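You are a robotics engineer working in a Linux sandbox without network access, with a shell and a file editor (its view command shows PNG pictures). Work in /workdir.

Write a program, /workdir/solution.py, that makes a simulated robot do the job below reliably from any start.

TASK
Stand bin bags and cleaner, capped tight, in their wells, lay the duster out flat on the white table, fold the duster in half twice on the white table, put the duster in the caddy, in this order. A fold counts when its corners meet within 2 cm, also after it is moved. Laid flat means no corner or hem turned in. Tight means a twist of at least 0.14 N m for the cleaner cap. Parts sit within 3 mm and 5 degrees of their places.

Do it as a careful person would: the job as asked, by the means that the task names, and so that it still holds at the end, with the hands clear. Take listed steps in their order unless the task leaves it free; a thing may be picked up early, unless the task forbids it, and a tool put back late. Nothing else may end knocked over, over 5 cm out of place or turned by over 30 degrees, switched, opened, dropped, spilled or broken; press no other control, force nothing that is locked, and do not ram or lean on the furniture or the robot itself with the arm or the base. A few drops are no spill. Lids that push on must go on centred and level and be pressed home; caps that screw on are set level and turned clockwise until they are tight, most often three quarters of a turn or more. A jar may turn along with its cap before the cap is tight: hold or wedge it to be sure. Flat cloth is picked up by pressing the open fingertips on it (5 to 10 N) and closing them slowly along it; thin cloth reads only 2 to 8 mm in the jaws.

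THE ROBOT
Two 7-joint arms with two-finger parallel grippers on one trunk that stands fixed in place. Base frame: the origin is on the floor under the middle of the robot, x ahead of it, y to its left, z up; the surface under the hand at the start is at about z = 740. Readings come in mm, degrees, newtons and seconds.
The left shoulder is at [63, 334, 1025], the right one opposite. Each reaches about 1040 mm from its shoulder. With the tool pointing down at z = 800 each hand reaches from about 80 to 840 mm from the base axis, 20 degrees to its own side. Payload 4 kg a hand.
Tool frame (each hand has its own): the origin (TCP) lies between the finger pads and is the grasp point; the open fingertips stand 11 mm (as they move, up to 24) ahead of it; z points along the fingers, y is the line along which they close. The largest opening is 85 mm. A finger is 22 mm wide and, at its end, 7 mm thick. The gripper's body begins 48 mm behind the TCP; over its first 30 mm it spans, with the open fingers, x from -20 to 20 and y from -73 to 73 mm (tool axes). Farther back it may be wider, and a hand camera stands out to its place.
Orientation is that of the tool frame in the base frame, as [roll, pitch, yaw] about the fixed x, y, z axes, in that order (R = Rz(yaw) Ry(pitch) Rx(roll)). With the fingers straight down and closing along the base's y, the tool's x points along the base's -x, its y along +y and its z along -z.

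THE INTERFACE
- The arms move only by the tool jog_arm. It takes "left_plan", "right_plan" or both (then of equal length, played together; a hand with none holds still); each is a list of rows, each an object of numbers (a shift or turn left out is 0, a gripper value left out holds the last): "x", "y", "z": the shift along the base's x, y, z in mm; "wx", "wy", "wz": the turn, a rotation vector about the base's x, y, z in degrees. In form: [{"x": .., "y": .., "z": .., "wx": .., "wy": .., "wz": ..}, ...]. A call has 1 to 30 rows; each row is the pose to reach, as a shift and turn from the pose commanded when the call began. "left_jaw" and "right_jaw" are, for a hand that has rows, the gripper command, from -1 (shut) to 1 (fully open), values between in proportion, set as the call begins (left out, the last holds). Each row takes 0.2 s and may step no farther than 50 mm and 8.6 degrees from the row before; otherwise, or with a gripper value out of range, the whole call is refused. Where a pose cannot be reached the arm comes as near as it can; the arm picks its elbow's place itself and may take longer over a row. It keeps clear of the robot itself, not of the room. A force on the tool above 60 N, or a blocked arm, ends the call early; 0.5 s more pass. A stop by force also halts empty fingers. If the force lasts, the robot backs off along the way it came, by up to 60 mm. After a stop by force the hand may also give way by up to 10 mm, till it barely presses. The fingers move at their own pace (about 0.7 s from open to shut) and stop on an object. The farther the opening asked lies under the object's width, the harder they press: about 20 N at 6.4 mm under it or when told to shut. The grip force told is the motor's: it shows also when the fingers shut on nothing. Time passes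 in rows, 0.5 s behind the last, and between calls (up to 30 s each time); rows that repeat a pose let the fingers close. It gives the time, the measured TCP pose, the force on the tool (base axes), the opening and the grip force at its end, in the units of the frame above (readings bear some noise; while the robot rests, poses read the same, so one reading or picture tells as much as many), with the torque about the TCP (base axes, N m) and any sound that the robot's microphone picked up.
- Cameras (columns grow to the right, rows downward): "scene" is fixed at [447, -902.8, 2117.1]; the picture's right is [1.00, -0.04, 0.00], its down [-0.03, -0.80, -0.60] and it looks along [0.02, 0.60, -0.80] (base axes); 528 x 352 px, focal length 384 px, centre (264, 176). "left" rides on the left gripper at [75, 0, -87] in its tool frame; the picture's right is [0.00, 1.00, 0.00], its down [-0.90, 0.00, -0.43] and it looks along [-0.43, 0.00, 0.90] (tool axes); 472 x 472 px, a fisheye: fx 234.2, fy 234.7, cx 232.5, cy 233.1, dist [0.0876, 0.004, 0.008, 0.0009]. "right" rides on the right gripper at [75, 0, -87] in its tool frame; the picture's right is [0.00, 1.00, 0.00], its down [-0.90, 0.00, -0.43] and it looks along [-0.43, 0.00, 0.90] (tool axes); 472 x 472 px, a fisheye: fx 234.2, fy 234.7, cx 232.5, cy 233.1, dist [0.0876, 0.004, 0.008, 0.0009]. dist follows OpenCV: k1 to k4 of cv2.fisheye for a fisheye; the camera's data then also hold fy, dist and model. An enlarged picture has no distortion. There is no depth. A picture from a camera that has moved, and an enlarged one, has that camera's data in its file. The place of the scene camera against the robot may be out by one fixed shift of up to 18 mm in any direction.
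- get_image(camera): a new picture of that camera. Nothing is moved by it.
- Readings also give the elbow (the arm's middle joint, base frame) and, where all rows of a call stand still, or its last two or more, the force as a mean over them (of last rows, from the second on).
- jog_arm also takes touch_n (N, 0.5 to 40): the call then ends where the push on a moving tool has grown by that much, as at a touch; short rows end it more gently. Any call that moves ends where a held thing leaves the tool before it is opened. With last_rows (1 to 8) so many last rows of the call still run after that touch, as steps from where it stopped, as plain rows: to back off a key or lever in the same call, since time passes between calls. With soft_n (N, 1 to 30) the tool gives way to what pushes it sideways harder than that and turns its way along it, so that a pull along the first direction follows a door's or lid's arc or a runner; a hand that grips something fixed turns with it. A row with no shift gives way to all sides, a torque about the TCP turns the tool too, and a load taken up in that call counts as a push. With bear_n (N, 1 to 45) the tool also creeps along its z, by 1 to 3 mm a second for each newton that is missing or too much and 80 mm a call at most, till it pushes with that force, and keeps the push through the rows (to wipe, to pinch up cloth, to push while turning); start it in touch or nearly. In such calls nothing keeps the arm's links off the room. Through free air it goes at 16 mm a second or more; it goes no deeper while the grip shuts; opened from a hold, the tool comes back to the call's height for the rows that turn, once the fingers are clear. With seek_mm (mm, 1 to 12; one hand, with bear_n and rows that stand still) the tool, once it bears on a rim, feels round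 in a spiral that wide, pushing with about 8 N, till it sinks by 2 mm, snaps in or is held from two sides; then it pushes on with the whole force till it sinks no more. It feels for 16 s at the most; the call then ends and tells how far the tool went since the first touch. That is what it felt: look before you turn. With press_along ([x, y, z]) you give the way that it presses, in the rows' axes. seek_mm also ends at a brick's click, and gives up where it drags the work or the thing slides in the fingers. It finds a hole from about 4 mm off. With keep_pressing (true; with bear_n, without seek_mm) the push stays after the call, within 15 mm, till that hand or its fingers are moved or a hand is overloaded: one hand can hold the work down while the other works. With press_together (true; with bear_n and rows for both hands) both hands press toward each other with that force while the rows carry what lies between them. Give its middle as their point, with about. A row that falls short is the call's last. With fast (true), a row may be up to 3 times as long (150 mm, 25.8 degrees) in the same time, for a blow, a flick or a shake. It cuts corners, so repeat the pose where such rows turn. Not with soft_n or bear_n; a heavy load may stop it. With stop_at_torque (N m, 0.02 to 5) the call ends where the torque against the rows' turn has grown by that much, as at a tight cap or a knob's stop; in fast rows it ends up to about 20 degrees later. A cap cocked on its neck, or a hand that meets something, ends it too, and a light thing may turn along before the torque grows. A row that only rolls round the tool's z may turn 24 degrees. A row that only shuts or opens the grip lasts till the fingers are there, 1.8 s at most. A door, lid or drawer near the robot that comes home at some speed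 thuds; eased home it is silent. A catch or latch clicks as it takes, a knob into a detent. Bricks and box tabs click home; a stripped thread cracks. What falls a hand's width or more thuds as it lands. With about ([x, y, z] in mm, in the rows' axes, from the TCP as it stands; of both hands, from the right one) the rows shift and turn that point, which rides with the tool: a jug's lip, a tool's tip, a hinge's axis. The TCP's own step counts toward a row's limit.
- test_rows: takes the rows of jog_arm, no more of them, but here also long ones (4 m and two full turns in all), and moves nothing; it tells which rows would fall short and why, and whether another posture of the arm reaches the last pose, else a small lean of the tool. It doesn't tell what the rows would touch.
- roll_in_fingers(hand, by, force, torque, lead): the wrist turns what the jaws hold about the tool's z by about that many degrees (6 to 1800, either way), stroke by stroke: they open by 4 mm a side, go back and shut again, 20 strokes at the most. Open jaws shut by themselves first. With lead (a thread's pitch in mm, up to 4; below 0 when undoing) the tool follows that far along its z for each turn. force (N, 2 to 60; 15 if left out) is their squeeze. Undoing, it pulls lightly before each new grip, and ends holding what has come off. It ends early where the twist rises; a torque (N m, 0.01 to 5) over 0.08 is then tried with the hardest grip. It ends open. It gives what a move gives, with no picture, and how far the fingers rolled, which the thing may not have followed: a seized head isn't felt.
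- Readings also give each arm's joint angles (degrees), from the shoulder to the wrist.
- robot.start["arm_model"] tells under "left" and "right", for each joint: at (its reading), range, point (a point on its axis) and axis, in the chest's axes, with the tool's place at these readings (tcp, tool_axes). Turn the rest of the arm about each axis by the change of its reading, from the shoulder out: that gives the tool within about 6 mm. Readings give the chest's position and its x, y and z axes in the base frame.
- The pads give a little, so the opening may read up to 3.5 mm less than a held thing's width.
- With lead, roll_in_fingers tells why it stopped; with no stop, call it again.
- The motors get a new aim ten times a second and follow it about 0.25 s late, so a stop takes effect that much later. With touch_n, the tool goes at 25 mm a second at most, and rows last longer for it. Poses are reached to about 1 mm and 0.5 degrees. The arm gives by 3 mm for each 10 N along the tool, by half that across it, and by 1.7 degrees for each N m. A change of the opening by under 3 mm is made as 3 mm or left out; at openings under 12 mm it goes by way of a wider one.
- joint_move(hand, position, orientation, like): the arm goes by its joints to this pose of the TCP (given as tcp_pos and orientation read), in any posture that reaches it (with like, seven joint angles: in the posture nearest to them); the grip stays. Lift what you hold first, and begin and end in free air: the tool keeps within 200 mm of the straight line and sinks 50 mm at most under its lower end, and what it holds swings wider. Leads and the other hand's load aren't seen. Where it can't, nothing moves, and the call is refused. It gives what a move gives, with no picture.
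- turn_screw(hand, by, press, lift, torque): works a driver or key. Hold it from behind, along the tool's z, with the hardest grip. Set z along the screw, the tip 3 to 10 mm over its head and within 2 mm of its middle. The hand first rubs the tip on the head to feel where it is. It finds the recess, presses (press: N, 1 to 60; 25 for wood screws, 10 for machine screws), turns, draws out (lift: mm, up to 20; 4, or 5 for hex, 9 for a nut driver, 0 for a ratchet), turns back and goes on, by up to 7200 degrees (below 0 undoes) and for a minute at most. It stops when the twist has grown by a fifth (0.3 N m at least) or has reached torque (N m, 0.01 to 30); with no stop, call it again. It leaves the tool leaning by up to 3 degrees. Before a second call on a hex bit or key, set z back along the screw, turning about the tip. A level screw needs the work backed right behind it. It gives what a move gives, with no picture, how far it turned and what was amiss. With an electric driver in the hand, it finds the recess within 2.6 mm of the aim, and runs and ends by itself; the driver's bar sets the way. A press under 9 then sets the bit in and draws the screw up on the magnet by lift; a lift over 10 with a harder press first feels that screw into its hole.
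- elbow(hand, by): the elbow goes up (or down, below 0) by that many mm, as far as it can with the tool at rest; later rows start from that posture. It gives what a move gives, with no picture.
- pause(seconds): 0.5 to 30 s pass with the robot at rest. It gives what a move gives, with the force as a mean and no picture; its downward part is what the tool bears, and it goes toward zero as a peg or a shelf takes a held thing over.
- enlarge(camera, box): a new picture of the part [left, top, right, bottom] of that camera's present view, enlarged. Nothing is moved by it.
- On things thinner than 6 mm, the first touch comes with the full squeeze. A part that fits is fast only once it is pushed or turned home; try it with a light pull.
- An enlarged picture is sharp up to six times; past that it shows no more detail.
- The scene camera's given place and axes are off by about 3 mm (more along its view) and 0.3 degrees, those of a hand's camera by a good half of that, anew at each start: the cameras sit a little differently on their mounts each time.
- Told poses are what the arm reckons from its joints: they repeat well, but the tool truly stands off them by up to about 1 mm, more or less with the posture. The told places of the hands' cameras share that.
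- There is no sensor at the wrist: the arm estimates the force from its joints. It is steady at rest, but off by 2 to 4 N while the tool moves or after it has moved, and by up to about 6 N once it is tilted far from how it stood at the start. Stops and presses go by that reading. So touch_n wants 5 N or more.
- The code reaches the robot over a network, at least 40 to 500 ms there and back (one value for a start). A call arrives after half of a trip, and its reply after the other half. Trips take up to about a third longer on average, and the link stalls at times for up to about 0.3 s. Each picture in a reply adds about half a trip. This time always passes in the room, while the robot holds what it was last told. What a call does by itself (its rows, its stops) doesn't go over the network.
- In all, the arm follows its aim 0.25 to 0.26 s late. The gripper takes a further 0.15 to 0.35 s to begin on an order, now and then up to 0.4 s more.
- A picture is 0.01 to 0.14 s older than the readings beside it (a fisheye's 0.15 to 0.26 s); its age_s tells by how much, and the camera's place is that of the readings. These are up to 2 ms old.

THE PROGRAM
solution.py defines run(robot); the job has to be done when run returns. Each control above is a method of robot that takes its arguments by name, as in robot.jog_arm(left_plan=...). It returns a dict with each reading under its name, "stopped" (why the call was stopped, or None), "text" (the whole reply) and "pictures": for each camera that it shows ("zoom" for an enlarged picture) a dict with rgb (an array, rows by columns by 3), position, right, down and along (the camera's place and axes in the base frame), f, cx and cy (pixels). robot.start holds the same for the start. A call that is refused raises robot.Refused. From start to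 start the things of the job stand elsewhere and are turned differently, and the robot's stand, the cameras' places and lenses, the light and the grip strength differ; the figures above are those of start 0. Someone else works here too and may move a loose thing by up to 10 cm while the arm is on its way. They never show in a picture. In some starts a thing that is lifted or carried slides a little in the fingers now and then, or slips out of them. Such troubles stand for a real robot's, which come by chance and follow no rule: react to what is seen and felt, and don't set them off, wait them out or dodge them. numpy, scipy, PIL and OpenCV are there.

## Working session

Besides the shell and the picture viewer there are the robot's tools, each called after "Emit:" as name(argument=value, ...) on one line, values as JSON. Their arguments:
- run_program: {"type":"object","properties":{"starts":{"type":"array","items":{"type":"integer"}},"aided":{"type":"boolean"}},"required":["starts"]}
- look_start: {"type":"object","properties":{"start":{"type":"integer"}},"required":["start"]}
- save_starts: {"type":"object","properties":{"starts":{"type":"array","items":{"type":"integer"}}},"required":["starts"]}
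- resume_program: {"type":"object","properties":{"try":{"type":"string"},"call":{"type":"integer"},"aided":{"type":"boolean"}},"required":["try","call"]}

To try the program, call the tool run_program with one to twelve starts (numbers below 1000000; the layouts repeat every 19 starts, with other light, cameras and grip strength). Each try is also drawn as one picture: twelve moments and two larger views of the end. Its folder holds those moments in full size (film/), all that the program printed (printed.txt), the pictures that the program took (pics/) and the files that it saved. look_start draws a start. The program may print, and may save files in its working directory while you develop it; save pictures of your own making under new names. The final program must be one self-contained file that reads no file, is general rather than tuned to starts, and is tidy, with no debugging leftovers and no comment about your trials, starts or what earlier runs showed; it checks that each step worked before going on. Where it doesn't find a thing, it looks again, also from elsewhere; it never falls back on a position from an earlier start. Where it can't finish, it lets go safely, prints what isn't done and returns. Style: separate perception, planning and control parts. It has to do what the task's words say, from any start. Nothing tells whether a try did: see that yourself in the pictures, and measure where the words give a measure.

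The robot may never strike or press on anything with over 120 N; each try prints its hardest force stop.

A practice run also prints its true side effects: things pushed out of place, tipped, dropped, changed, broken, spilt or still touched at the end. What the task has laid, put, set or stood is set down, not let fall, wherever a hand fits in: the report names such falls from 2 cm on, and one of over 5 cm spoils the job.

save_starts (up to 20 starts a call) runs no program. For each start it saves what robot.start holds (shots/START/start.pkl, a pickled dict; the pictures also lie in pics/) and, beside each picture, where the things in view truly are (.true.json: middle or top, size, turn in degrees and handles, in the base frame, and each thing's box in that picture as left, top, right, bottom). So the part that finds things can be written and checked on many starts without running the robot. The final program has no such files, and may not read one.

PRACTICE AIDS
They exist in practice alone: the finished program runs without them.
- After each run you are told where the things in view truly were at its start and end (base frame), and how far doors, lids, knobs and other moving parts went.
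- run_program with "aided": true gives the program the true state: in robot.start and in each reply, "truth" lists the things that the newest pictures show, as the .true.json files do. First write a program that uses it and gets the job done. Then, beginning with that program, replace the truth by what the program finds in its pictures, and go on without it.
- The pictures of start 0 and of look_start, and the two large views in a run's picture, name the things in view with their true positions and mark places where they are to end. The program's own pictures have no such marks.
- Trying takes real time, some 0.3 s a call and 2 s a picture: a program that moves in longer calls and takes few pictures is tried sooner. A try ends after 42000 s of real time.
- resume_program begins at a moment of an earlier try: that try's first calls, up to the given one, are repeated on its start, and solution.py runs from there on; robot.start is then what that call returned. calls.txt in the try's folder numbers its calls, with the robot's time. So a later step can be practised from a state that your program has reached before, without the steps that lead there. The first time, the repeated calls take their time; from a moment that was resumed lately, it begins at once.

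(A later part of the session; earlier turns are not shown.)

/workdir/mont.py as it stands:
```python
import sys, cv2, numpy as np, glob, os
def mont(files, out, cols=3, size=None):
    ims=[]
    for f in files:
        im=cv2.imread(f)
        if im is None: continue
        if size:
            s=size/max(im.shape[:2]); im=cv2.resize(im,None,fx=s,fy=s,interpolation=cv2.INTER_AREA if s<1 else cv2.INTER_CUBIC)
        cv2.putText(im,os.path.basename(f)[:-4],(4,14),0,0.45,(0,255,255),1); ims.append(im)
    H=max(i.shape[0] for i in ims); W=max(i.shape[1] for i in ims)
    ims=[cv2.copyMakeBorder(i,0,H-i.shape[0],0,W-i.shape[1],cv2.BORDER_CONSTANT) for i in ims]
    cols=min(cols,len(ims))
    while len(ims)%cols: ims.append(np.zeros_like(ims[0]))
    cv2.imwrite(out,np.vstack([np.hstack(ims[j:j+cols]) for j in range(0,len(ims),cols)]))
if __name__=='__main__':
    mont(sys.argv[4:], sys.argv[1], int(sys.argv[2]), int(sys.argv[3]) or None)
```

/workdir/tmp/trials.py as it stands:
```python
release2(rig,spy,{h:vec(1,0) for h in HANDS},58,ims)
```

```bash
cd /workdir; cat dev/exp1.py dev/exp2.py
```

```text
from devrig import *
S=load_src(); globals().update({k:v for k,v in S.__dict__.items() if not k.startswith('__')})
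def camd(c): return dict(rgb=c.rgb,position=c.position,right=c.axes[0],down=c.axes[1],along=c.axes[2],f=c.focal[0],fy=c.focal[1],cx=c.centre[0],cy=c.centre[1],**(dict(dist=c.dist,model='fisheye') if c.dist is not None else {}))
def look(rig,spy,centre,hand='left',dist=430,half=270,name='look'):
    centre=at_height(centre,745)
    rig.move({hand:viewing_pose(hand,centre,dist)},opening=85)
    cams=[rig.close_up(hand,centre,half)]
    v=ClothView(cams,centre,half,step=2.0); o=v.outline(); lo,hi=o.min(0)-15,o.max(0)+15
    n=np.ceil((hi-lo)/200).astype(int); h=(hi-lo)/n/2
    for i in range(n[0]):
        for j in range(n[1]):
            c=rig.close_up(hand,at_height(lo+h*(2*vec(i,j)+1),745),h+4)
            if c is not None: cams.append(c)
    v=ClothView(cams,(lo+hi)/2,(hi-lo)/2+10,step=0.7); cs=v.corners(0.5)
    spy.keep(name,dict(cams=[camd(c) for c in cams],centre=(lo+hi)/2,half=(hi-lo)/2+10))
    spy.show(name,draw(v,cs,spy.thing('duster')['own_corners'])); spy.say(name,'area',round(v.area),spy.duster())
    return v,cs
def matched(spy,v,cs):
    out={}
    for i,t in enumerate(spy.thing('duster')['own_corners']):
        t=np.array(t); p=v.camera.slide(t,v.z)
        near=[c for c in cs if norm(c.tip-p)<7 and c.score>0.6]
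        if near: out[i]=replace(near[0],tip=t)
    return out
def pinch(rig,spy,grips,opening=45,inset=11):
    """grips: hand->(corner,yaw)"""
    P={h:Pose(at_height(c.tip[:2]+c.inward*inset,max(c.tip[2],745)+28),y) for h,(c,y) in grips.items()}
    rig.move({h:[p.at(900),p.at(820),p] for h,p in P.items()},opening=opening,step=[45,45,25])
    for k in range(4):
        rig.stay(P,4,bear_n=7)
        if all(rig.force(h)[2]>4 for h in P): break
    rig.stay(P,3,opening=0,bear_n=7)
    spy.say('pinched',[rig.opening(h) for h in P])
def release(rig,away,opening=40):
    rig.stay(away,2,opening=opening)
    rig.move({h:[rig.pose(h).shifted(*(d*15),30),rig.pose(h).shifted(*(d*15),130)] for h,d in away.items()},step=[20,45])
def drag(rig,spy,c,tab):
    turn=wrap(-90-heading(c.inward)); 
    yaw=yaw_closing_along('left',c.tip,c.inward,turn); pinch(rig,spy,{'left':(c,yaw)})
    x=min(tab[0],560); y0=tab[1]-90; top=Pose(vec(x,y0+40,1205),yaw+turn)
    rig.move({'left':[rig.pose('left').at(900),Pose(vec(x,tab[1]+200,1205),yaw+turn),top]},hold=2)
    rig.move({'left':[Pose(vec(x,y0+330,880),yaw+turn),Pose(vec(x,y0+460,775),yaw+turn)]},step=30)
    release(rig,{'left':vec(0,1)})
def spread(rig,spy,cl,cr,tab,mode):
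    xn=max(tab[0]-250,330); yc=tab[1]+40
    grips={}; yaws={}
    for h,c,o,e2 in (('left',cl,cr,-90),('right',cr,cl,90)):
        e=heading(o.tip-c.tip); phi=wrap(heading(c.inward)-e); t0=wrap(e2-e)
        side=np.sign(phi) if abs(phi)>15 else 0
        if mode=='neutral': side=0
        t1=t0+side*90-phi
        trail=1 if h=='left' else -1   # sign of phi for cloth trailing toward +x
        t2=t1 if side==0 else t1-trail*45
        spy.say(h,'phi',round(phi),'turns',round(t1),round(t2))
        lo,hi=min(0,t1,t2),max(0,t1,t2)
        y=yaw_closing_along(h,c.tip,c.inward,lo+hi); grips[h]=(c,y); yaws[h]=(y+t1,y+t2)
    rig.move({'right':Pose(vec(*(cr.tip[:2]+vec(0,-80)),950),grips['right'][1]),'left':Pose(vec(*(cl.tip[:2]+vec(0,60)),950),grips['left'][1])})
    pinch(rig,spy,grips)
    sg={'left':1,'right':-1}; w=139
    P=lambda h,x,z,k,lean=0: Pose(vec(x,yc+sg[h]*w,z),yaws[h][0]+(yaws[h][1]-yaws[h][0])*k,vec(lean,0))
    rig.move({h:[rig.pose(h).at(880),P(h,xn+150,1100,0),P(h,xn+350,1100,0,30)] for h in HANDS},hold=2,step=40)
    spy.say('hang',[rig.opening(h) for h in HANDS]); rig.picture('left'); 
    rig.move({h:[P(h,xn+300,1050,0,25),P(h,xn+90,830,0.6,15),P(h,xn+12,772,1)] for h in HANDS},step=25)
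    release(rig,{h:unit(vec(-1,sg[h])) for h in HANDS})
    rig.move({'right':Pose(vec(430,-300,1000),180)})
    return vec(xn+150,yc)
def run(robot):
    spy=Spy(robot); rig=Rig(spy)
    try:
        tab=np.array(spy.thing('white table')['top'])
        rig.unwind('right',Pose(vec(430,-300,1050),180)); rig.unwind('left',Pose(vec(430,300,1050),180))
        for it in range(4):
            d=spy.thing('duster'); v,cs=look(rig,spy,d['centre']); m=matched(spy,v,cs); d=spy.thing('duster')
            spy.say('matched',list(m))
            if d['lies_open']>0.96 and len(m)==4 or it==3: break
            pairs=[(a,b) for a in m.values() for b in m.values() if a.tip[1]>b.tip[1] and 200<norm(a.tip-b.tip)<310 and reaches_upright('right',at_height(b.tip,767)) and max(a.tip[2],b.tip[2])<770 and abs([i for i in m if m[i] is a][0]-[i for i in m if m[i] is b][0])%2==1]
            if pairs:
                a,b=max(pairs,key=lambda p:p[0].score+p[1].score+(p[0].tip[1]-p[1].tip[1])/300); spy.say('spread',a,b); spread(rig,spy,a,b,tab,'side')
            elif m:
                c=min(m.values(),key=lambda c:c.tip[2]-30*c.score); spy.say('drag',c); drag(rig,spy,c,tab)
            else:
                o=v.outline(); mid=o.mean(0); p=o[np.argmax(np.linalg.norm(o-mid,axis=1))]; a=heading(mid-p)
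                spy.say('drag any',p); drag(rig,spy,Corner(at_height(p,752),(a-45,a+45),0),tab)
    except Exception: spy.say(traceback.format_exc())
from devrig import *
S=load_src(); globals().update({k:v for k,v in S.__dict__.items() if not k.startswith('__')})
def corners(rig,spy):
    return np.array(spy.thing('duster')['own_corners'])
def own(rig,h,name,ims):
    c=rig.close_up(h,rig.point(h)+rig.axes(h)[:,2]*20,42); im=cv2.resize(np.clip(c.rgb[...,::-1]*1.3,0,255).astype(np.uint8),(300,300),interpolation=cv2.INTER_AREA); cv2.putText(im,name,(5,20),0,0.5,(0,0,255),2); ims.append(im)
def ahead(o): return np.interp(o,[0,20,32,45,60,70,85],[24,24,23.3,22,19,16.5,11])
def trial(rig,spy,h,i,ims,o=45,inset=11,f=7,lean=0,across=False,still=False,steps=1):
    C=corners(rig,spy); tip=C[i][:2]; inw=unit(unit(C[(i+1)%4][:2]-tip)+unit(C[i-1][:2]-tip))
    line=vec(-inw[1],inw[0]) if across else inw
    yaw=yaw_closing_along(h,tip,line)
    p=Pose(at_height(tip+inw*inset,743+3+o/2*math.sin(math.radians(lean))),yaw,inw*lean); p.point=p.point-p.axes[:,2]*ahead(o)
    rig.move({h:[rig.pose(h).at(860),p.at(860),p.at(810),p]},opening=o,step=[45,45,45,25])
    for k in range(4):
        rig.stay([h],4,bear_n=f,press_along=[0,0,-1])
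        if rig.force(h)[2]>f-3: break
    own(rig,h,f'o{o} in{inset} l{lean} a{across:d} s{still:d}',ims)
    for k in range(steps):
        oo=o*(1-(k+1)/steps); sh=inw*(o/steps/2 if still else 0)
        rig.call('jog_arm',**{h+'_plan':[dict(x=sh[0]*s,y=sh[1]*s) for s in (0.3,0.7,1)],h+'_jaw':2*oo/85-1},bear_n=f,press_along=[0,0,-1])
    own(rig,h,f'{rig.opening(h)}',ims); C1=corners(rig,spy); at=rig.pose(h)
    rig.move({h:at.shifted(*(inw*15),60)},step=20); own(rig,h,f'{rig.opening(h)}',ims); C2=corners(rig,spy)
    rel=rig.axes(h).T@(C2[i]-rig.point(h)); op=rig.opening(h)
    rig.move({h:at.shifted(z=4)},step=20); rig.stay([h],2,opening=40); rig.move({h:at.shifted(z=45)},step=20); own(rig,h,'released',ims); C3=corners(rig,spy)
    spy.say('TRIAL',h,i,dict(o=o,inset=inset,f=f,lean=lean,across=across,still=still,steps=steps),'opening',op,'tip in tool',rel.round(),'slide',(C1[(i+2)%4]-C[(i+2)%4]).round(),'tip after',(C3[i]-C[i]).round())
def run(robot):
    spy=Spy(robot); rig=Rig(spy); ims=[]
    try:
        rig.stay(['left'],1); rig.picture('left')
        exec(open('/workdir/tmp/trials.py').read())
    except Exception: spy.say(traceback.format_exc())
    if ims: spy.show('own',grid(ims,4))
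def top(rig,spy,name,h='left',dist=380):
    C=corners(rig,spy); centre=at_height(spy.thing('duster')['centre'],748)
    if h=='left': rig.move({'right':[rig.pose('right').at(900),Pose(vec(430,-330,950),180)]})
    rig.move({h:[rig.pose(h).at(900),viewing_pose(h,centre,dist)]},opening=85)
    c=rig.close_up(h,centre,190); spy.say(name,spy.duster())
    v=TopView([c],centre,190,748,0.8); im=draw(v,[],spy.thing('duster')['own_corners'],gain=1.2); cv2.putText(im,name,(5,20),0,0.6,(0,0,255),2); return im
def pinch2(rig,spy,G,o=56,gap=8,f=7,lean=0,steps=3,z=746,turn={},ims=None):
    """G: hand->(edge point, inward)"""
    P={}
    for h,(e,inw) in G.items():
        yaw=yaw_closing_along(h,e,inw,turn.get(h,0))
        p=Pose(at_height(e[:2]+inw*(o/2*math.cos(math.radians(lean))-gap),z+o/2*math.sin(math.radians(lean))*0.5),yaw,inw*lean); p.point=p.point-p.axes[:,2]*ahead(o); P[h]=p
    rig.move({h:[rig.pose(h).at(860),p.at(860),p.at(810),p] for h,p in P.items()},opening=o,step=[45,45,45,25])
    for k in range(4):
        rig.stay(P,4,bear_n=f,press_along=[0,0,-1])
        if all(rig.force(h)[2]>f-3 for h in P): break
    if ims is not None:
        for h in P: own(rig,h,f'down z={rig.point(h)[2]}',ims)
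    for k in range(steps):
        oo=o*(1-(k+1)/steps); a={}
        for h,(e,inw) in G.items():
            sh=inw*o/steps/2; a[h+'_plan']=[dict(x=sh[0]*s,y=sh[1]*s) for s in (0.3,0.7,1)]; a[h+'_jaw']=2*oo/85-1
        rig.call('jog_arm',**a,bear_n=f,press_along=[0,0,-1])
    spy.say('pinched',[(rig.opening(h),rig.point(h).round(1).tolist()) for h in P],spy.duster())
    if ims is not None:
        for h in P: own(rig,h,f'shut {rig.opening(h)}',ims)
def arc(a,b,height,n=10,yaw=0,lean=np.zeros(2)):
    out=[]
    for k in range(1,n+1):
        t=k/n; s=(1-math.cos(math.pi*t))/2*0.5+t*0.5
        l=a.lean+(lean-a.lean)*t; p=Pose(a.point,a.yaw+yaw*t,l)
        tips=a.point+a.axes[:,2]*24; tips=tips+(b-tips)*s+vec(0,0,height*math.sin(math.pi*t)); p.point=tips-p.axes[:,2]*24; out.append(p)
    return out
def letgo(rig,D,opening=45):
    rig.move({h:rig.pose(h).shifted(*(d*15),3) for h,d in D.items()},step=8,opening=opening)
    rig.move({h:rig.pose(h).shifted(*(d*15),50) for h,d in D.items()},step=15)
def fold1(rig,spy,ims,back=49,skew=8):
    C=corners(rig,spy); side=unit(C[0][:2]-C[1][:2]); inw=vec(side[1],-side[0])
    G={'left':(C[0][:2]-side*22,inw),'right':(C[1][:2]+side*22,inw)}
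    pinch2(rig,spy,G)
    rig.picture('left'); C=corners(rig,spy)
    T={'left':at_height(C[3][:2]-side*(22+skew)-inw*back,753),'right':at_height(C[2][:2]+side*(22-skew)-inw*back,753)}
    rig.move({h:arc(rig.pose(h),T[h],85) for h in T},step=40,hold=1)
    letgo(rig,{h:inw for h in T},40)
    spy.show('top',top(rig,spy,'fold1'))
def fold2(rig,spy,ims,back=60,lean=5):
    C=corners(rig,spy); A=C[3][:2]; inw=unit(C[2][:2]-A); side=vec(inw[1],-inw[0])
    if side[0]>0: side=-side
    pinch2(rig,spy,{'left':(A+side*55,inw)},o=62,ims=ims,z=749,lean=lean)
    rig.picture('left'); C=corners(rig,spy); B=C[2][:2]
    rig.move({'left':arc(rig.pose('left'),at_height(B+side*55-inw*back,762),85)},step=40,hold=1)
    letgo(rig,{'left':inw})
    spy.show('top',top(rig,spy,'fold2'))
def rub(rig,spy,h,at,d,z,opening=0,yaw=None):
    p=Pose(at_height(at,z+ahead(opening)),yaw_closing_along(h,at,d) if yaw is None else yaw)
    rig.move({h:[rig.pose(h).at(860),p.at(860),p.at(815),p]},opening=opening,step=[45,45,45,15],hold=1)
    rig.picture(h); spy.say('pressed',rig.force(h),spy.duster())
    rig.move({h:p.shifted(*d)},step=5,hold=1); spy.say('rubbed',rig.force(h),spy.duster())
    rig.move({h:p.shifted(*d,50)},step=20); spy.say('lifted',spy.duster())
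def tips_pose(tips,yaw,lean,o):
    p=Pose(np.array(tips,float),yaw,np.array(lean,float)); p.point=p.point-p.axes[:,2]*ahead(o); return p
def jaw_pose(pin,inw,yaw,o,drop):
    """inner fingertip at pin (3D); outer one `drop` lower"""
    a=math.asin(min(drop/max(o+7,1),0.42)); d=np.append(-inw*math.cos(a),-math.sin(a))
    return tips_pose(pin+d*o/2,yaw,inw*math.degrees(a),o)
def stack_pinch(rig,spy,h,e,inw,yaw,o=76,gap=8,height=14,drop=12,ims=None,f=0,seq=(60,45,32,0),floor=26):
    pin=at_height(e[:2]+inw*(o-gap),740+height)
    p=jaw_pose(pin,inw,yaw,o,drop)
    rig.move({h:[rig.pose(h).at(880),p.at(880),p.at(810),p]},opening=o,step=[45,45,45,12],hold=1)
    spy.say('down',rig.force(h),spy.duster()); own(rig,h,'down',ims)
    for oo in seq:
        q=jaw_pose(pin,inw,yaw,max(oo,floor),drop)
        rig.move({h:[rig.pose(h),rig.pose(h).toward(q,0.5),q]},opening=oo)
        spy.say('o',rig.opening(h),rig.force(h),spy.duster()); own(rig,h,f'{rig.opening(h)}',ims)
    return pin
```

```bash
cd /workdir; cat dev/exp3.py dev/exp4.py
```

```text
from exp2 import *
import exp2
DOWN=[0,0,-1]
def bear(rig,hands,f):
    for k in range(4):
        rig.stay(hands,4,bear_n=f,press_along=DOWN)
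        if all(rig.force(h)[2]>f-3 for h in hands): break
def jaw(pin,inw,yaw,o,a):
    """inner pad's tip at pin; outer finger lower by lean a"""
    r=math.radians(a); d=np.append(-inw*math.cos(r),-math.sin(r))
    return tips_pose(pin+d*o/2,yaw,inw*a,o)
def slide_jaws(rig,G,seq,f):
    """G: hand->(pin,inw,yaw); seq of (asked opening, width, lean)"""
    for oo,w,a in seq:
        goals={}
        for h,(pin,inw,yaw) in G.items():
            now=rig.pose(h); o=rig.opening(h); r=math.radians(now.lean@inw)
            here=now.point+now.axes[:,2]*ahead(o)+np.append(inw*math.cos(r),math.sin(r))*o/2
            q=jaw(at_height(pin,here[2]),inw,yaw,w,a); goals[h]=[now.toward(q,0.15),now.toward(q,0.6),q]
        rig.move(goals,opening=oo,bear_n=f,press_along=DOWN)
def grip(rig,spy,E,s,layers,f=7,gap=8,ims=None,yaws={}):
    o=s+gap; G={}; P={}
    drop={1:0,2:4,4:12}[layers]; w_end={1:6,2:10,4:16}[layers]
    lean=lambda w: math.degrees(math.asin(min(drop/(w+7),0.38)))
    for h,(e,inw) in E.items():
        G[h]=(at_height(e[:2]+inw*s,742+4*layers),inw,yaws.get(h,yaw_closing_along(h,e,inw))); P[h]=jaw(*G[h],o,lean(o))
    rig.move({h:[rig.pose(h).at(860),p.at(860),p.at(810),p] for h,p in P.items()},opening=o,step=[45,45,45,25])
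    bear(rig,P,f); spy.say('down',[rig.point(h)[2]-ahead(o) for h in P],spy.duster())
    if ims is not None:
        for h in P: own(rig,h,'down',ims)
    ws=[w_end+(o-w_end)*k for k in (0.66,0.33)]
    slide_jaws(rig,G,[(w,w,lean(w)) for w in ws]+[(0,w_end,lean(w_end))],f)
    spy.say('pinched',[(rig.opening(h),rig.point(h).round(1).tolist()) for h in P],spy.duster())
    if ims is not None:
        for h in P: own(rig,h,f'shut {rig.opening(h)}',ims)
    rig.move({h:rig.pose(h).shifted(*(G[h][1]*4),12) for h in P},step=12)
    return G
def pinned_release(rig,spy,D,o,ims=None,f=5,a=10):
    """D: hand-> forward direction; the rear finger pins"""
    bear(rig,D,f); spy.say('pinned',[rig.point(h).round(1).tolist() for h in D],spy.duster()); G={}
    for h,d in D.items():
        p=rig.pose(h); G[h]=(p.point+p.axes[:,2]*24-np.append(d,0)*rig.opening(h)/2,-d,p.yaw)
    slide_jaws(rig,G,[(w,w,-a) for w in (22,45,o)],f); spy.say('opened',spy.duster())
    if ims is not None:
        for h in D: own(rig,h,'open',ims)
    rig.move({h:[rig.pose(h).shifted(z=15),rig.pose(h).shifted(z=70)] for h in D},step=[8,20]); spy.say('lifted',spy.duster())
def err(spy):
    C=np.array(spy.thing('duster')['own_corners'])[:,:2]; return (C-C[2]).round().tolist(), round(max(norm(a-b) for a in C for b in C))
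def fold1(rig,spy,ims,s=44,skew=8,inset=22,ids=(0,1,2,3),H=85):
    C=corners(rig,spy)[list(ids)]; side=unit(C[0][:2]-C[1][:2]); inw=vec(side[1],-side[0])
    grip(rig,spy,{'left':(C[0][:2]-side*inset,inw),'right':(C[1][:2]+side*inset,inw)},s,1)
    C=corners(rig,spy)[list(ids)]
    T={'left':at_height(C[3][:2]-side*(inset+skew)-inw*s,753),'right':at_height(C[2][:2]+side*(inset-skew)-inw*s,753)}
    rig.move({h:arc(rig.pose(h),T[h],H,lean=inw*10) for h in T},step=40,hold=1); spy.say('over',spy.duster())
    pinned_release(rig,spy,{h:inw for h in T},70,ims)
    spy.show('top',top(rig,spy,'fold1')); C=corners(rig,spy)[list(ids)]; spy.say('FOLD1',(C[0]-C[3]).round(),(C[1]-C[2]).round())
def fold2(rig,spy,ims,s=54,ids=(0,1,2,3),off=50,H=85):
    C=corners(rig,spy)[list(ids)]; A=C[3][:2]; inw=unit(C[2][:2]-A); side=vec(inw[1],-inw[0])
    if side[0]>0: side=-side
    grip(rig,spy,{'left':(A+side*off,inw)},s,2,ims=ims)
    C=corners(rig,spy)[list(ids)]; B=C[2][:2]
    rig.move({'left':arc(rig.pose('left'),at_height(B+side*off-inw*s,764),H,lean=inw*10)},step=40,hold=1); spy.say('over',spy.duster())
    pinned_release(rig,spy,{'left':inw},80,ims)
    spy.show('top',top(rig,spy,'fold2')); C=corners(rig,spy)[list(ids)]; spy.say('FOLD2',(C-C[2]).round().tolist())
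def transfer(rig,spy,ims,e,inw,goal,s=62,f=9,h='right'):
    """goal: where e is to end"""
    G=grip(rig,spy,{h:(e,inw)},s,4,f=f,ims=ims); at=rig.pose(h); i3=np.append(inw,0); yaw=G[h][2]
    T=lambda p,lean: tips_pose(p,yaw,inw*lean,0)
    p0=G[h][0]; p1=at_height(goal+inw*s,760)
    rig.move({h:[T(p0+i3*25+vec(0,0,50),15),T(p0+i3*70+vec(0,0,100),5),T(p0+i3*70+vec(0,0,160),0)]},step=25); spy.say('hang',rig.opening(h),spy.duster())
    rig.move({h:[T(p1+i3*72+vec(0,0,160),0),T(p1+i3*72+vec(0,0,95),15),T(p1+i3*40+vec(0,0,50),25),T(p1+vec(0,0,6),17)]},step=[40,25,15,15],hold=1); spy.say('laid',spy.duster()); own(rig,h,'laid',ims)
    bear(rig,[h],6); lean=lambda w: math.degrees(math.asin(min(7/(w+7),0.3)))
    slide_jaws(rig,{h:(p1,inw,yaw)},[(w,w,lean(w)) for w in (30,50,68)],6); spy.say('opened',spy.duster())
    rig.move({h:[rig.pose(h).shifted(z=15),rig.pose(h).shifted(z=150)]},step=[8,30]); spy.say('lifted',spy.duster())
    spy.show('top',top(rig,spy,'tray',h=h)); C=corners(rig,spy); spy.say('TRAY',(C-C[2]).round().tolist())
def loop_edge(rig,spy,h='right'):
    centre=at_height(spy.thing('duster')['centre'],755)
    rig.move({h:[rig.pose(h).at(900),viewing_pose(h,centre,330)]},opening=85)
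    v=ClothView([rig.close_up(h,centre,120)],centre,120,755,0.7); o=v.outline(); mid=(o.min(0)+o.max(0))/2
    band=o[abs(o[:,0]-mid[0])<12]; spy.say('pack',o.min(0).round(),o.max(0).round()); return vec(mid[0],band[:,1].max()),band[:,1].max()-band[:,1].min()
def transfer2(rig,spy,ims,e,inw,goal,length,s=60,f=8,h='right'):
    """goal: where e is to end"""
    G=grip(rig,spy,{h:(e,inw)},s,4,f=f,ims=ims); at=rig.pose(h); i3=np.append(inw,0); yaw=G[h][2]
    T=lambda p,lean: tips_pose(p,yaw,inw*lean,0); R=length-s
    p0=G[h][0]; p1=at_height(goal+inw*s,760)
    rig.move({h:[T(p0+i3*15+vec(0,0,45),20),T(p0+i3*40+vec(0,0,85),20),T(p0+i3*40+vec(0,0,R+60),20)]},step=25); spy.say('hang',rig.opening(h),rig.point(h),spy.duster()); own(rig,h,'hang',ims)
    rig.move({h:[T(p1+i3*35+vec(0,0,R+60),25),T(p1+i3*35+vec(0,0,R-10),25)]},step=[40,25]); spy.say('touch',rig.point(h),spy.duster())
    rig.move({h:[T(p1+i3*15+vec(0,0,35),25),T(p1+vec(0,0,6),17)]},step=15,hold=1); spy.say('laid',spy.duster()); own(rig,h,'laid',ims)
    bear(rig,[h],6); lean=lambda w: math.degrees(math.asin(min(7/(w+7),0.3)))
    slide_jaws(rig,{h:(p1,inw,yaw)},[(w,w,lean(w)) for w in (35,70)],6); spy.say('opened',spy.duster())
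    rig.move({h:[rig.pose(h).shifted(z=15),rig.pose(h).shifted(z=150)]},step=[8,30]); spy.say('lifted',spy.duster())
    spy.show('top',top(rig,spy,'tray',h=h)); C=corners(rig,spy); spy.say('TRAY',(C-C[2]).round().tolist())
def transfer3(rig,spy,ims,e,inw,tray,s=62,f=9,h='right'):
    G=grip(rig,spy,{h:(e,inw)},s,4,f=f,ims=ims); i3=np.append(inw,0); yaw=G[h][2]
    T=lambda p,lean: tips_pose(p,yaw,inw*lean,0)
    p0=G[h][0]; Q=lambda along,z,lean: T(at_height(tray+inw*along,z),lean)
    rig.move({h:[T(p0+i3*10+vec(0,0,45),22)]},step=20); spy.say('up',rig.opening(h),spy.duster()); own(rig,h,'up',ims)
    rig.move({h:[Q(150,825,25),Q(85,815,25)]},step=20); spy.say('rim',rig.opening(h),spy.duster())
    rig.move({h:[Q(20,775,25),Q(-25,765,22)]},step=15,hold=1); spy.say('laid',spy.duster()); own(rig,h,'laid',ims)
    bear(rig,[h],7); lean=lambda w: math.degrees(math.asin(min(10/(w+7),0.38)))
    slide_jaws(rig,{h:(at_height(tray+inw*-5,0),inw,yaw)},[(w,w,lean(w)) for w in (35,66)],7); spy.say('opened',spy.duster())
    rig.move({h:[rig.pose(h).shifted(z=15),rig.pose(h).shifted(z=150)]},step=[8,30]); spy.say('lifted',spy.duster())
    spy.show('top',top(rig,spy,'tray',h=h)); C=corners(rig,spy); spy.say('TRAY',(C-C[2]).round().tolist())
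def run(robot):
    spy=Spy(robot); rig=Rig(spy); ims=[]
    try:
        rig.stay(['left'],1); rig.picture('left')
        exec(open('/workdir/tmp/trials.py').read(),{**globals(),**locals()})
    except Exception: spy.say(traceback.format_exc())
    if ims: spy.show('own',grid(ims,5))
from exp3 import *
def order(C):
    m=C[:,:2].mean(0); a=[wrap(heading(c[:2]-m)) for c in C]
    return [int(np.argmin([abs(wrap(x-t)) for x in a])) for t in (135,-135,-45,45)]  # near-left, near-right, far-right, far-left
def rel(spy,ids,base): 
    C=np.array(spy.thing('duster')['own_corners'])[ids]; return (C-C[base]).round().astype(int).tolist(), round(max(norm(a[:2]-b[:2]) for a in C for b in C))
def fold1(rig,spy,ims,ids,s=44,skew=8,inset=22,H=85):
    C=corners(rig,spy)[ids]; side=unit(C[0][:2]-C[1][:2]); inw=vec(side[1],-side[0])
    grip(rig,spy,{'left':(C[0][:2]-side*inset,inw),'right':(C[1][:2]+side*inset,inw)},s,1)
    def T():
        C=corners(rig,spy)[ids]
        return {'left':at_height(C[3][:2]-side*(inset-skew)-inw*s,753),'right':at_height(C[2][:2]+side*(inset+skew)-inw*s,753)}
    W={h:arc(rig.pose(h),t,H,lean=inw*10) for h,t in T().items()}
    rig.move({h:w[:8] for h,w in W.items()},step=40,hold=1); spy.say('near',spy.duster())
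    rig.move({h:tips_pose(t,W[h][-1].yaw,inw*10,0) for h,t in T().items()},step=20,hold=1); spy.say('over',spy.duster())
    pinned_release(rig,spy,{h:inw for h in HANDS},70)
    spy.show('top',top(rig,spy,'fold1')); C=corners(rig,spy)[ids]; spy.say('FOLD1',(C[0]-C[3]).round(),(C[1]-C[2]).round())
def fold2(rig,spy,ims,ids,s=54,short=12,off=35,H=85,h='left'):
    C=corners(rig,spy)[ids]; A=C[2][:2]; inw=unit(C[3][:2]-A); side=vec(inw[1],-inw[0])
    if side[0]>0: side=-side
    grip(rig,spy,{h:(A+side*off,inw)},s,2,ims=ims)
    T=lambda: at_height(corners(rig,spy)[ids][3][:2]+side*off-inw*(s-short),764)
    W=arc(rig.pose(h),T(),H,lean=inw*10)
    rig.move({h:W[:8]},step=40,hold=1); spy.say('near',spy.duster()); own(rig,h,'near',ims)
    rig.move({h:tips_pose(T(),W[-1].yaw,inw*10,0)},step=20,hold=1); spy.say('over',spy.duster())
    pinned_release(rig,spy,{h:inw},80,ims)
    spy.show('top',top(rig,spy,'fold2')); spy.say('FOLD2',rel(spy,ids,3))
def pack_edge(rig,spy,h='right'):
    centre=at_height(spy.thing('duster')['centre'],755)
    rig.move({'left':[rig.pose('left').at(950),Pose(vec(430,400,950),180)]})
    rig.move({h:[rig.pose(h).at(900),viewing_pose(h,centre,330)]},opening=85)
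    v=ClothView([rig.close_up(h,centre,130)],centre,130,755,0.7); o=v.outline(); mid=(o.min(0)+o.max(0))/2
    band=o[(abs(o[:,0]-mid[0])<40)&(o[:,1]<mid[1])]; k=np.polyfit(band[:,0]-mid[0],band[:,1],1)
    spy.say('pack',o.min(0).round(),o.max(0).round(),k); return vec(mid[0],k[1]),unit(vec(-k[0],1))
def transfer4(rig,spy,ims,ids,e,inw,tray,s=50,back=-25,h='right'):
    G=grip(rig,spy,{h:(e,inw)},s,4,f=8,ims=ims); yaw=G[h][2]; p0=G[h][0]; spy.say('GRIPPED',rel(spy,ids,3))
    u=vec(0,1); Q=lambda along,z,lean: tips_pose(at_height(tray+u*along,z),yaw,u*lean,0)
    rig.move({h:[Q(175,810,0),Q(100,805,back)]},step=20); spy.say('rim',rig.opening(h),spy.duster()); own(rig,h,'rim',ims)
    rig.move({h:[Q(30,790,back),Q(-15,770,back)]},step=15,hold=1); spy.say('in',rel(spy,ids,3),spy.duster())
    rig.move({h:[Q(-35,764,20)]},step=15,hold=1); spy.say('laid',rel(spy,ids,3),spy.duster())
    bear(rig,[h],7); lean=lambda w: math.degrees(math.asin(min(10/(w+7),0.38)))
    slide_jaws(rig,{h:(at_height(tray+u*-20,0),inw,yaw)},[(w,w,lean(w)) for w in (35,60)],7); spy.say('opened',spy.duster())
    rig.move({h:[rig.pose(h).shifted(z=15),rig.pose(h).shifted(z=150)]},step=[8,30])
    spy.show('top',top(rig,spy,'tray',h=h)); spy.say('TRAY',rel(spy,ids,3))
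def run(robot):
    spy=Spy(robot); rig=Rig(spy); ims=[]
    try:
        rig.stay(['left'],1); rig.picture('left')
        exec(open('/workdir/tmp/trials.py').read(),{**globals(),**locals()})
    except Exception: spy.say(traceback.format_exc())
    if ims: spy.show('own',grid(ims,5))
def settle(rig,hands,f):
    for k in range(5):
        z={h:rig.point(h)[2] for h in hands}; rig.stay(hands,3,bear_n=f,press_along=DOWN)
        if all(rig.force(h)[2]>f-3 and z[h]-rig.point(h)[2]<2.5 for h in hands): break
def release2(rig,spy,D,o,ims=None,f=10):
    settle(rig,D,f); spy.say('pinned',[(rig.point(h).round(1).tolist(),rig.force(h)[2]) for h in D],spy.duster())
    rig.stay(D,2,opening=o,bear_n=f,press_along=DOWN); spy.say('opened',[(rig.point(h).round(1).tolist(),rig.force(h)[2]) for h in D],spy.duster())
    if ims is not None:
        for h in D: own(rig,h,'open',ims)
    rig.move({h:[rig.pose(h).shifted(z=12),rig.pose(h).shifted(*(d*10),25),rig.pose(h).shifted(*(d*30),70)] for h,d in D.items()},step=[8,8,20]); spy.say('lifted',spy.duster())
```

View /workdir/start0/pics/000_scene.png

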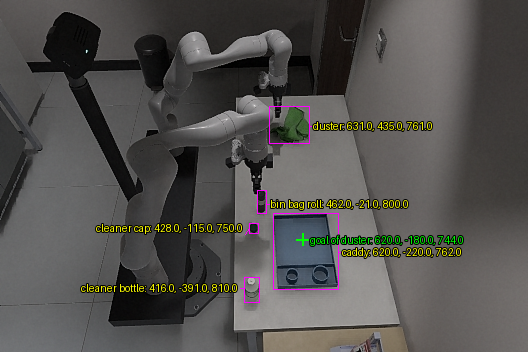

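```bash
cd /workdir; ls shots/0 shots/0/pics; cat shots/0/pics/000_scene.true.json | python3 -c "
import json,sys
d=json.load(sys.stdin)
for t in (d if isinstance(d,list) else d.get('things',d)): print(t)
"; ls runs/002_start0 runs/002_start0/pics; cat runs/002_start0/printed.txt | head -30
```

```text
shots/0:
pics
start.pkl

shots/0/pics:
000_left.json
000_left.png
000_left.true.json
000_right.json
000_right.png
000_right.true.json
000_scene.json
000_scene.png
000_scene.true.json
{'name': 'cleaner bottle', 'centre': [416.0, -391.0, 810.0], 'size': [50.0, 50.0, 140.0], 'yaw': 164.0, 'tilt': 0, 'foot_top_z': [740.0, 880.0], 'box': [244, 277, 259, 302]}
{'name': 'bin bag roll', 'centre': [462.0, -21.0, 800.0], 'size': [36.0, 36.0, 120.0], 'yaw': -177.0, 'tilt': 0, 'foot_top_z': [740.0, 860.0], 'box': [257, 190, 266, 213]}
{'name': 'cleaner cap', 'centre': [428.0, -115.0, 750.0], 'size': [34.0, 34.0, 21.0], 'yaw': 123.0, 'tilt': 0, 'foot_top_z': [740.0, 761.0], 'box': [249, 223, 258, 233]}
{'name': 'duster', 'centre': [631.0, 435.0, 761.0], 'corners': [[515.0, 393.0, 761.0], [697.0, 369.0, 753.0], [690.0, 542.0, 769.0], [634.0, 586.0, 746.0]], 'top_z': 802.0, 'own_corners': [[515.0, 393.0, 761.0], [624.0, 345.0, 748.0], [640.0, 396.0, 794.0], [670.0, 582.0, 743.0]], 'lies_open': 0.31, 'box': [269, 106, 309, 143]}
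{'name': 'white table', 'top': [640.0, 90.0, 740.0], 'size': [1180.0, 560.0], 'yaw': -90.0}
{'name': 'caddy', 'top': [620.0, -180.0, 744.0], 'size': [214.0, 214.0], 'yaw': -90.0}
{'name': 'caddy', 'centre': [620.0, -220.0, 762.0], 'size': [300.0, 220.0, 45.0], 'yaw': -90.0, 'tilt': 0, 'foot_top_z': [740.0, 785.0], 'box': [273, 213, 338, 289]}
runs/002_start0:
calls.txt
film
film.png
pics
printed.txt
solution.py

runs/002_start0/pics:
000_left.json
000_left.png
000_right.json
000_right.png
000_scene.json
000_scene.png
002_left.json
002_left.png
003_zoom.json
003_zoom.png
004_zoom.json
004_zoom.png
005_zoom.json
005_zoom.png
006_right.json
006_right.png
007_zoom.json
007_zoom.png
008_zoom.json
008_zoom.png
009_zoom.json
009_zoom.png
/workdir/runs/002_start0 ['.link', 'solution.py', 'printed.txt', 'pics'] True
['Refused', 'start']
[{'name': 'cleaner bottle', 'centre': [416.0, -391.0, 810.0], 'size': [50.0, 50.0, 140.0], 'yaw': 164.0, 'tilt': 0, 'foot_top_z': [740.0, 880.0]}, {'name': 'bin bag roll', 'centre': [462.0, -21.0, 800.0], 'size': [36.0, 36.0, 120.0], 'yaw': -177.0, 'tilt': 0, 'foot_top_z': [740.0, 860.0]}, {'name': 'cleaner cap', 'centre': [428.0, -115.0, 750.0], 'size': [34.0, 34.0, 21.0], 'yaw': 123.0, 'tilt': 0, 'foot_top_z': [740.0, 761.0]}, {'name': 'duster', 'centre': [631.0, 435.0, 761.0], 'corners': [[515.0, 393.0, 761.0], [697.0, 369.0, 753.0], [690.0, 542.0, 769.0], [634.0, 586.0, 746.0]], 'top_z': 802.0, 'own_corners': [[515.0, 393.0, 761.0], [624.0, 345.0, 748.0], [640.0, 396.0, 794.0], [670.0, 582.0, 743.0]], 'lies_open': 0.31}, {'name': 'white table', 'top': [640.0, 90.0, 740.0], 'size': [1180.0, 560.0], 'yaw': -90.0}, {'name': 'caddy', 'top': [620.0, -180.0, 744.0], 'size': [214.0, 214.0], 'yaw': -90.0}, {'name': 'caddy', 'centre': [620.0, -220.0, 762.0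], 'size': [300.0, 220.0, 45.0], 'yaw': -90.0, 'tilt': 0, 'foot_top_z': [740.0, 785.0]}]
1.8557121753692627 dict_keys(['stopped', 'text', 't', 'left_tcp_pos', 'left_orientation', 'left_wrist_force', 'left_ft_torque', 'left_opening', 'left_grip_force', 'left_joint angles', 'left_elbow', 'right_tcp_pos', 'right_orientation', 'right_wrist_force', 'right_ft_torque', 'right_opening', 'right_grip_force', 'right_joint angles', 'right_elbow', "left joints allow a turn about the tool's z of", "right joints allow a turn about the tool's z of", 'chest position', 'chest axes', 'truth', 'pictures']) dict_keys([])
t: 1.6
left_tcp_pos: [620.2, 419.5, 960.1]
left_orientation: [-180.0, 0.0, 180.0]
left_wrist_force: [0.8, -0.7, 0.5]
left_ft_torque: [0.11, 0.03, 0.08]
left_opening: 85.1
left_grip_force: 0.0
left_joint angles: [16.4, 46.4, 55.3, 67.8, -36.8, 83.1, -146.3]
left_elbow: [358.0, 251.0, 1311.0]
right_tcp_pos: [484.3, -238.6, 1035.9]
right_orientation: [179.9, 0.0, 180.0]
right_wrist_force: [0.6, 1.1, -0.1]
right_ft_torque: [-0.09, 0.08, -0.03]
right_opening: 85.1
right_grip_force: 0.0
right_joint angles: [-7.1, 20.3, -27.1, 85.9, 9.3, 76.1, 159.2]
right_elbow: [202.1, -353.9, 1420.1]
left joints allow a turn about the tool's z of: [360.0, -40.0]
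right joints allow a turn about the tool's z of: [360.0, -20.0]
chest position: [-0.0, 0.2, 1024.6]
chest axes: [[1.0, 0.0, 0.0], [0.0, 1.0, 0.0], [0.0, 0.0, 1.0]]
[{'name': 'cleaner bottle', 'centre': [416.0, -391.0, 810.0], 'size': [50.0, 50.0, 140.0], 'yaw': 164.0, 'tilt': 0, 'foot_top_z': [740.0, 880.0]}, {'name': 'bin bag roll', 'centre': [462.0, -21.0, 800.0], 'size': [36.0, 36.0, 120.0], 'yaw': -177.0, 'tilt': 0, 'foot_top_z': [740.0, 860.0]}, {'name': 'cleaner cap', 'centre': [428.0, -115.0, 750.0], 'size': [34.0, 34.0, 21.0], 'yaw': 123.0, 'tilt': 0, 'foot_top_z': [740.0, 761.0]}, {'name': 'duster', 'centre': [631.0, 435.0, 761.0], 'corners': [[515.0, 393.0, 761.0], [697.0, 369.0, 753.0], [690.0, 542.0, 769.0], [634.0, 586.0, 746.0]], 'top_z': 802.0, 'own_corners': [[515.0, 393.0, 761.0], [624.0, 345.0, 748.0], [640.0, 396.0, 794.0], [670.0, 582.0, 743.0]], 'lies_open': 0.31}, {'name': 'white table', 'top': [640.0, 90.0, 740.0], 'size': [1180.0, 560.0], 'yaw': -90.0}, {'name': 'caddy', 'top': [620.0, -180.0, 744.0], 'size': [214.0, 214.0], 'yaw': -90.0}, {'name': 'caddy', 'centre': [620.0, -220.0, 762.0], 'size': [300.0, 220.0, 45.0], 'yaw': -90.0, 'tilt': 0, 'foot_top_z': [740.0, 785.0]}]
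1.0793383121490479 dict_keys(['stopped', 'text', 'taken', 'truth', 'pictures']) dict_keys(['left'])
taken
[{'name': 'cleaner bottle', 'centre': [416.0, -391.0, 810.0], 'size': [50.0, 50.0, 140.0], 'yaw': 164.0, 'tilt': 0, 'foot_top_z': [740.0, 880.0]}, {'name': 'bin bag roll', 'centre': [462.0, -21.0, 800.0], 'size': [36.0, 36.0, 120.0], 'yaw': -177.0, 'tilt': 0, 'foot_top_z': [740.0, 860.0]}, {'name': 'cleaner cap', 'centre': [428.0, -115.0, 750.0], 'size': [34.0, 34.0, 21.0], 'yaw': 123.0, 'tilt': 0, 'foot_top_z': [740.0, 761.0]}, {'name': 'duster', 'centre': [631.0, 435.0, 761.0], 'corners': [[515.0, 393.0, 761.0], [697.0, 369.0, 753.0], [690.0, 542.0, 769.0], [634.0, 586.0, 746.0]], 'top_z': 802.0, 'own_corners': [[515.0, 393.0, 761.0], [624.0, 345.0, 748.0], [640.0, 396.0, 794.0], [670.0, 582.0, 743.0]], 'lies_open': 0.31}, {'name': 'white table', 'top': [640.0, 90.0, 740.0], 'size': [1180.0, 560.0], 'yaw': -90.0}, {'name': 'caddy', 'top': [620.0, -180.0, 744.0], 'size': [214.0, 214.0], 'yaw': -90.0}, {'name': 'caddy', 'centre': [620.0, -220.0, 762.0], 'size': [300.0, 220.0, 45.0], 'yaw': -90.0, 'tilt': 0, 'foot_top_z': [740.0, 785.0]}]
0.8280336856842041 dict_keys(['stopped', 'text', '1.84 times; it has an f, cx and cy of its own', 'truth', 'pictures']) dict_keys(['zoom'])
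```

```bash
cd /workdir; python3 - <<'E'
import json,glob
for n in range(19):
    T={}
    for f in glob.glob(f'shots/{n}/pics/*.true.json'):
        d=json.load(open(f))
        for t in (d if isinstance(d,list) else d.get('things',d)):
            T[t['name']+('T' if 'top' in t else '')]=t
    g=lambda k:(T[k].get('centre') or T[k].get('top'))[:2] if k in T else None
    print(n,'tab',g('white tableT'),'caddy',g('caddy'),T.get('caddy',{}).get('yaw'),'roll',g('bin bag roll'),'bottle',g('cleaner bottle'),'cap',g('cleaner cap'),'dust',g('duster'), [T[k]['size'] for k in ('bin bag roll','cleaner bottle','cleaner cap') if k in T], [k for k in T if k not in ('white tableT','caddy','caddyT','bin bag roll','cleaner bottle','cleaner cap','duster')])
E
python3 mont.py tmp/a.png 2 700 runs/002_start0/pics/006_right.png runs/002_start0/pics/00[789]_zoom.png
```

```text
0 tab [640.0, 90.0] caddy [620.0, -220.0] -90.0 roll [462.0, -21.0] bottle [416.0, -391.0] cap [428.0, -115.0] dust [631.0, 435.0] [[36.0, 36.0, 120.0], [50.0, 50.0, 140.0], [34.0, 34.0, 21.0]] []
1 tab [540.0, -60.0] caddy None None roll [316.0, -121.0] bottle [336.0, -506.0] cap [328.0, -226.0] dust [457.0, 269.0] [[36.0, 36.0, 120.0], [50.0, 50.0, 140.0], [34.0, 34.0, 21.0]] ['rag', 'order thirteen bag', 'order fifteen bag']
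2 tab [540.0, 40.0] caddy [520.0, -270.0] -90.0 roll [316.0, -453.0] bottle [352.0, -329.0] cap [359.0, -180.0] dust [439.0, 295.0] [[36.0, 36.0, 120.0], [50.0, 50.0, 140.0], [34.0, 34.0, 21.0]] []
3 tab [490.0, 40.0] caddy [470.0, -270.0] -90.0 roll [300.0, -104.0] bottle [306.0, -490.0] cap [272.0, -233.0] dust [369.0, 335.0] [[36.0, 36.0, 120.0], [50.0, 50.0, 140.0], [34.0, 34.0, 21.0]] []
4 tab [690.0, 40.0] caddy [670.0, -270.0] -90.0 roll [455.0, -72.0] bottle [441.0, -301.0] cap [479.0, -210.0] dust [691.0, 376.0] [[36.0, 36.0, 120.0], [50.0, 50.0, 140.0], [34.0, 34.0, 21.0]] []
5 tab [640.0, -60.0] caddy None None roll [459.0, -314.0] bottle [438.0, -538.0] cap [410.0, -116.0] dust [589.0, 292.0] [[36.0, 36.0, 120.0], [50.0, 50.0, 140.0], [34.0, 34.0, 21.0]] ['rag']
6 tab [690.0, 40.0] caddy [670.0, -270.0] -90.0 roll [503.0, -60.0] bottle [465.0, -279.0] cap [614.0, -504.0] dust [602.0, 275.0] [[36.0, 36.0, 120.0], [50.0, 50.0, 140.0], [34.0, 34.0, 21.0]] []
7 tab [540.0, -60.0] caddy None None roll [322.0, -544.0] bottle [335.0, -418.0] cap [288.0, -191.0] dust [534.0, 286.0] [[36.0, 36.0, 120.0], [50.0, 50.0, 140.0], [34.0, 34.0, 21.0]] ['rag', 'order thirteen bag', 'order fifteen bag']
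8 tab [490.0, 40.0] caddy [470.0, -270.0] -90.0 roll [290.0, -178.0] bottle [283.0, -24.0] cap [294.0, -351.0] dust [404.0, 339.0] [[36.0, 36.0, 120.0], [50.0, 50.0, 140.0], [34.0, 34.0, 21.0]] []
9 tab [590.0, -60.0] caddy [570.0, -370.0] -90.0 roll [461.0, -120.0] bottle [403.0, -579.0] cap [396.0, -468.0] dust [528.0, 334.0] [[36.0, 36.0, 120.0], [50.0, 50.0, 140.0], [34.0, 34.0, 21.0]] []
10 tab [490.0, -60.0] caddy None None roll [322.0, -329.0] bottle [284.0, -452.0] cap [278.0, -383.0] dust [409.0, 298.0] [[36.0, 36.0, 120.0], [50.0, 50.0, 140.0], [34.0, 34.0, 21.0]] ['rag', 'order thirteen bag', 'order fifteen bag']
11 tab [640.0, -10.0] caddy [620.0, -320.0] -90.0 roll [433.0, -127.0] bottle [415.0, -430.0] cap [438.0, -348.0] dust [609.0, 323.0] [[36.0, 36.0, 120.0], [50.0, 50.0, 140.0], [34.0, 34.0, 21.0]] []
12 tab [590.0, 90.0] caddy [570.0, -220.0] -90.0 roll [400.0, -181.0] bottle [398.0, -344.0] cap [348.0, -14.0] dust [588.0, 366.0] [[36.0, 36.0, 120.0], [50.0, 50.0, 140.0], [34.0, 34.0, 21.0]] []
13 tab [590.0, -60.0] caddy None None roll [403.0, -364.0] bottle [380.0, -536.0] cap [392.0, -240.0] dust [546.0, 266.0] [[36.0, 36.0, 120.0], [50.0, 50.0, 140.0], [34.0, 34.0, 21.0]] ['rag', 'order thirteen bag']
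14 tab [640.0, -10.0] caddy [620.0, -320.0] -90.0 roll [424.0, -174.0] bottle [392.0, -381.0] cap [429.0, -498.0] dust [524.0, 255.0] [[36.0, 36.0, 120.0], [50.0, 50.0, 140.0], [34.0, 34.0, 21.0]] []
15 tab [690.0, 40.0] caddy [670.0, -270.0] -90.0 roll [508.0, -242.0] bottle [534.0, -470.0] cap [518.0, -24.0] dust [637.0, 404.0] [[36.0, 36.0, 120.0], [50.0, 50.0, 140.0], [34.0, 34.0, 21.0]] []
16 tab [690.0, -10.0] caddy [670.0, -320.0] -90.0 roll [439.0, -482.0] bottle [455.0, -404.0] cap [469.0, -298.0] dust [671.0, 268.0] [[36.0, 36.0, 120.0], [50.0, 50.0, 140.0], [34.0, 34.0, 21.0]] []
17 tab [540.0, 40.0] caddy [520.0, -270.0] -90.0 roll [339.0, -447.0] bottle [335.0, -302.0] cap [339.0, -373.0] dust [461.0, 337.0] [[36.0, 36.0, 120.0], [50.0, 50.0, 140.0], [34.0, 34.0, 21.0]] []
18 tab [590.0, 40.0] caddy [570.0, -270.0] -90.0 roll [402.0, -70.0] bottle [392.0, -294.0] cap [363.0, -468.0] dust [605.0, 329.0] [[36.0, 36.0, 120.0], [50.0, 50.0, 140.0], [34.0, 34.0, 21.0]] []
```

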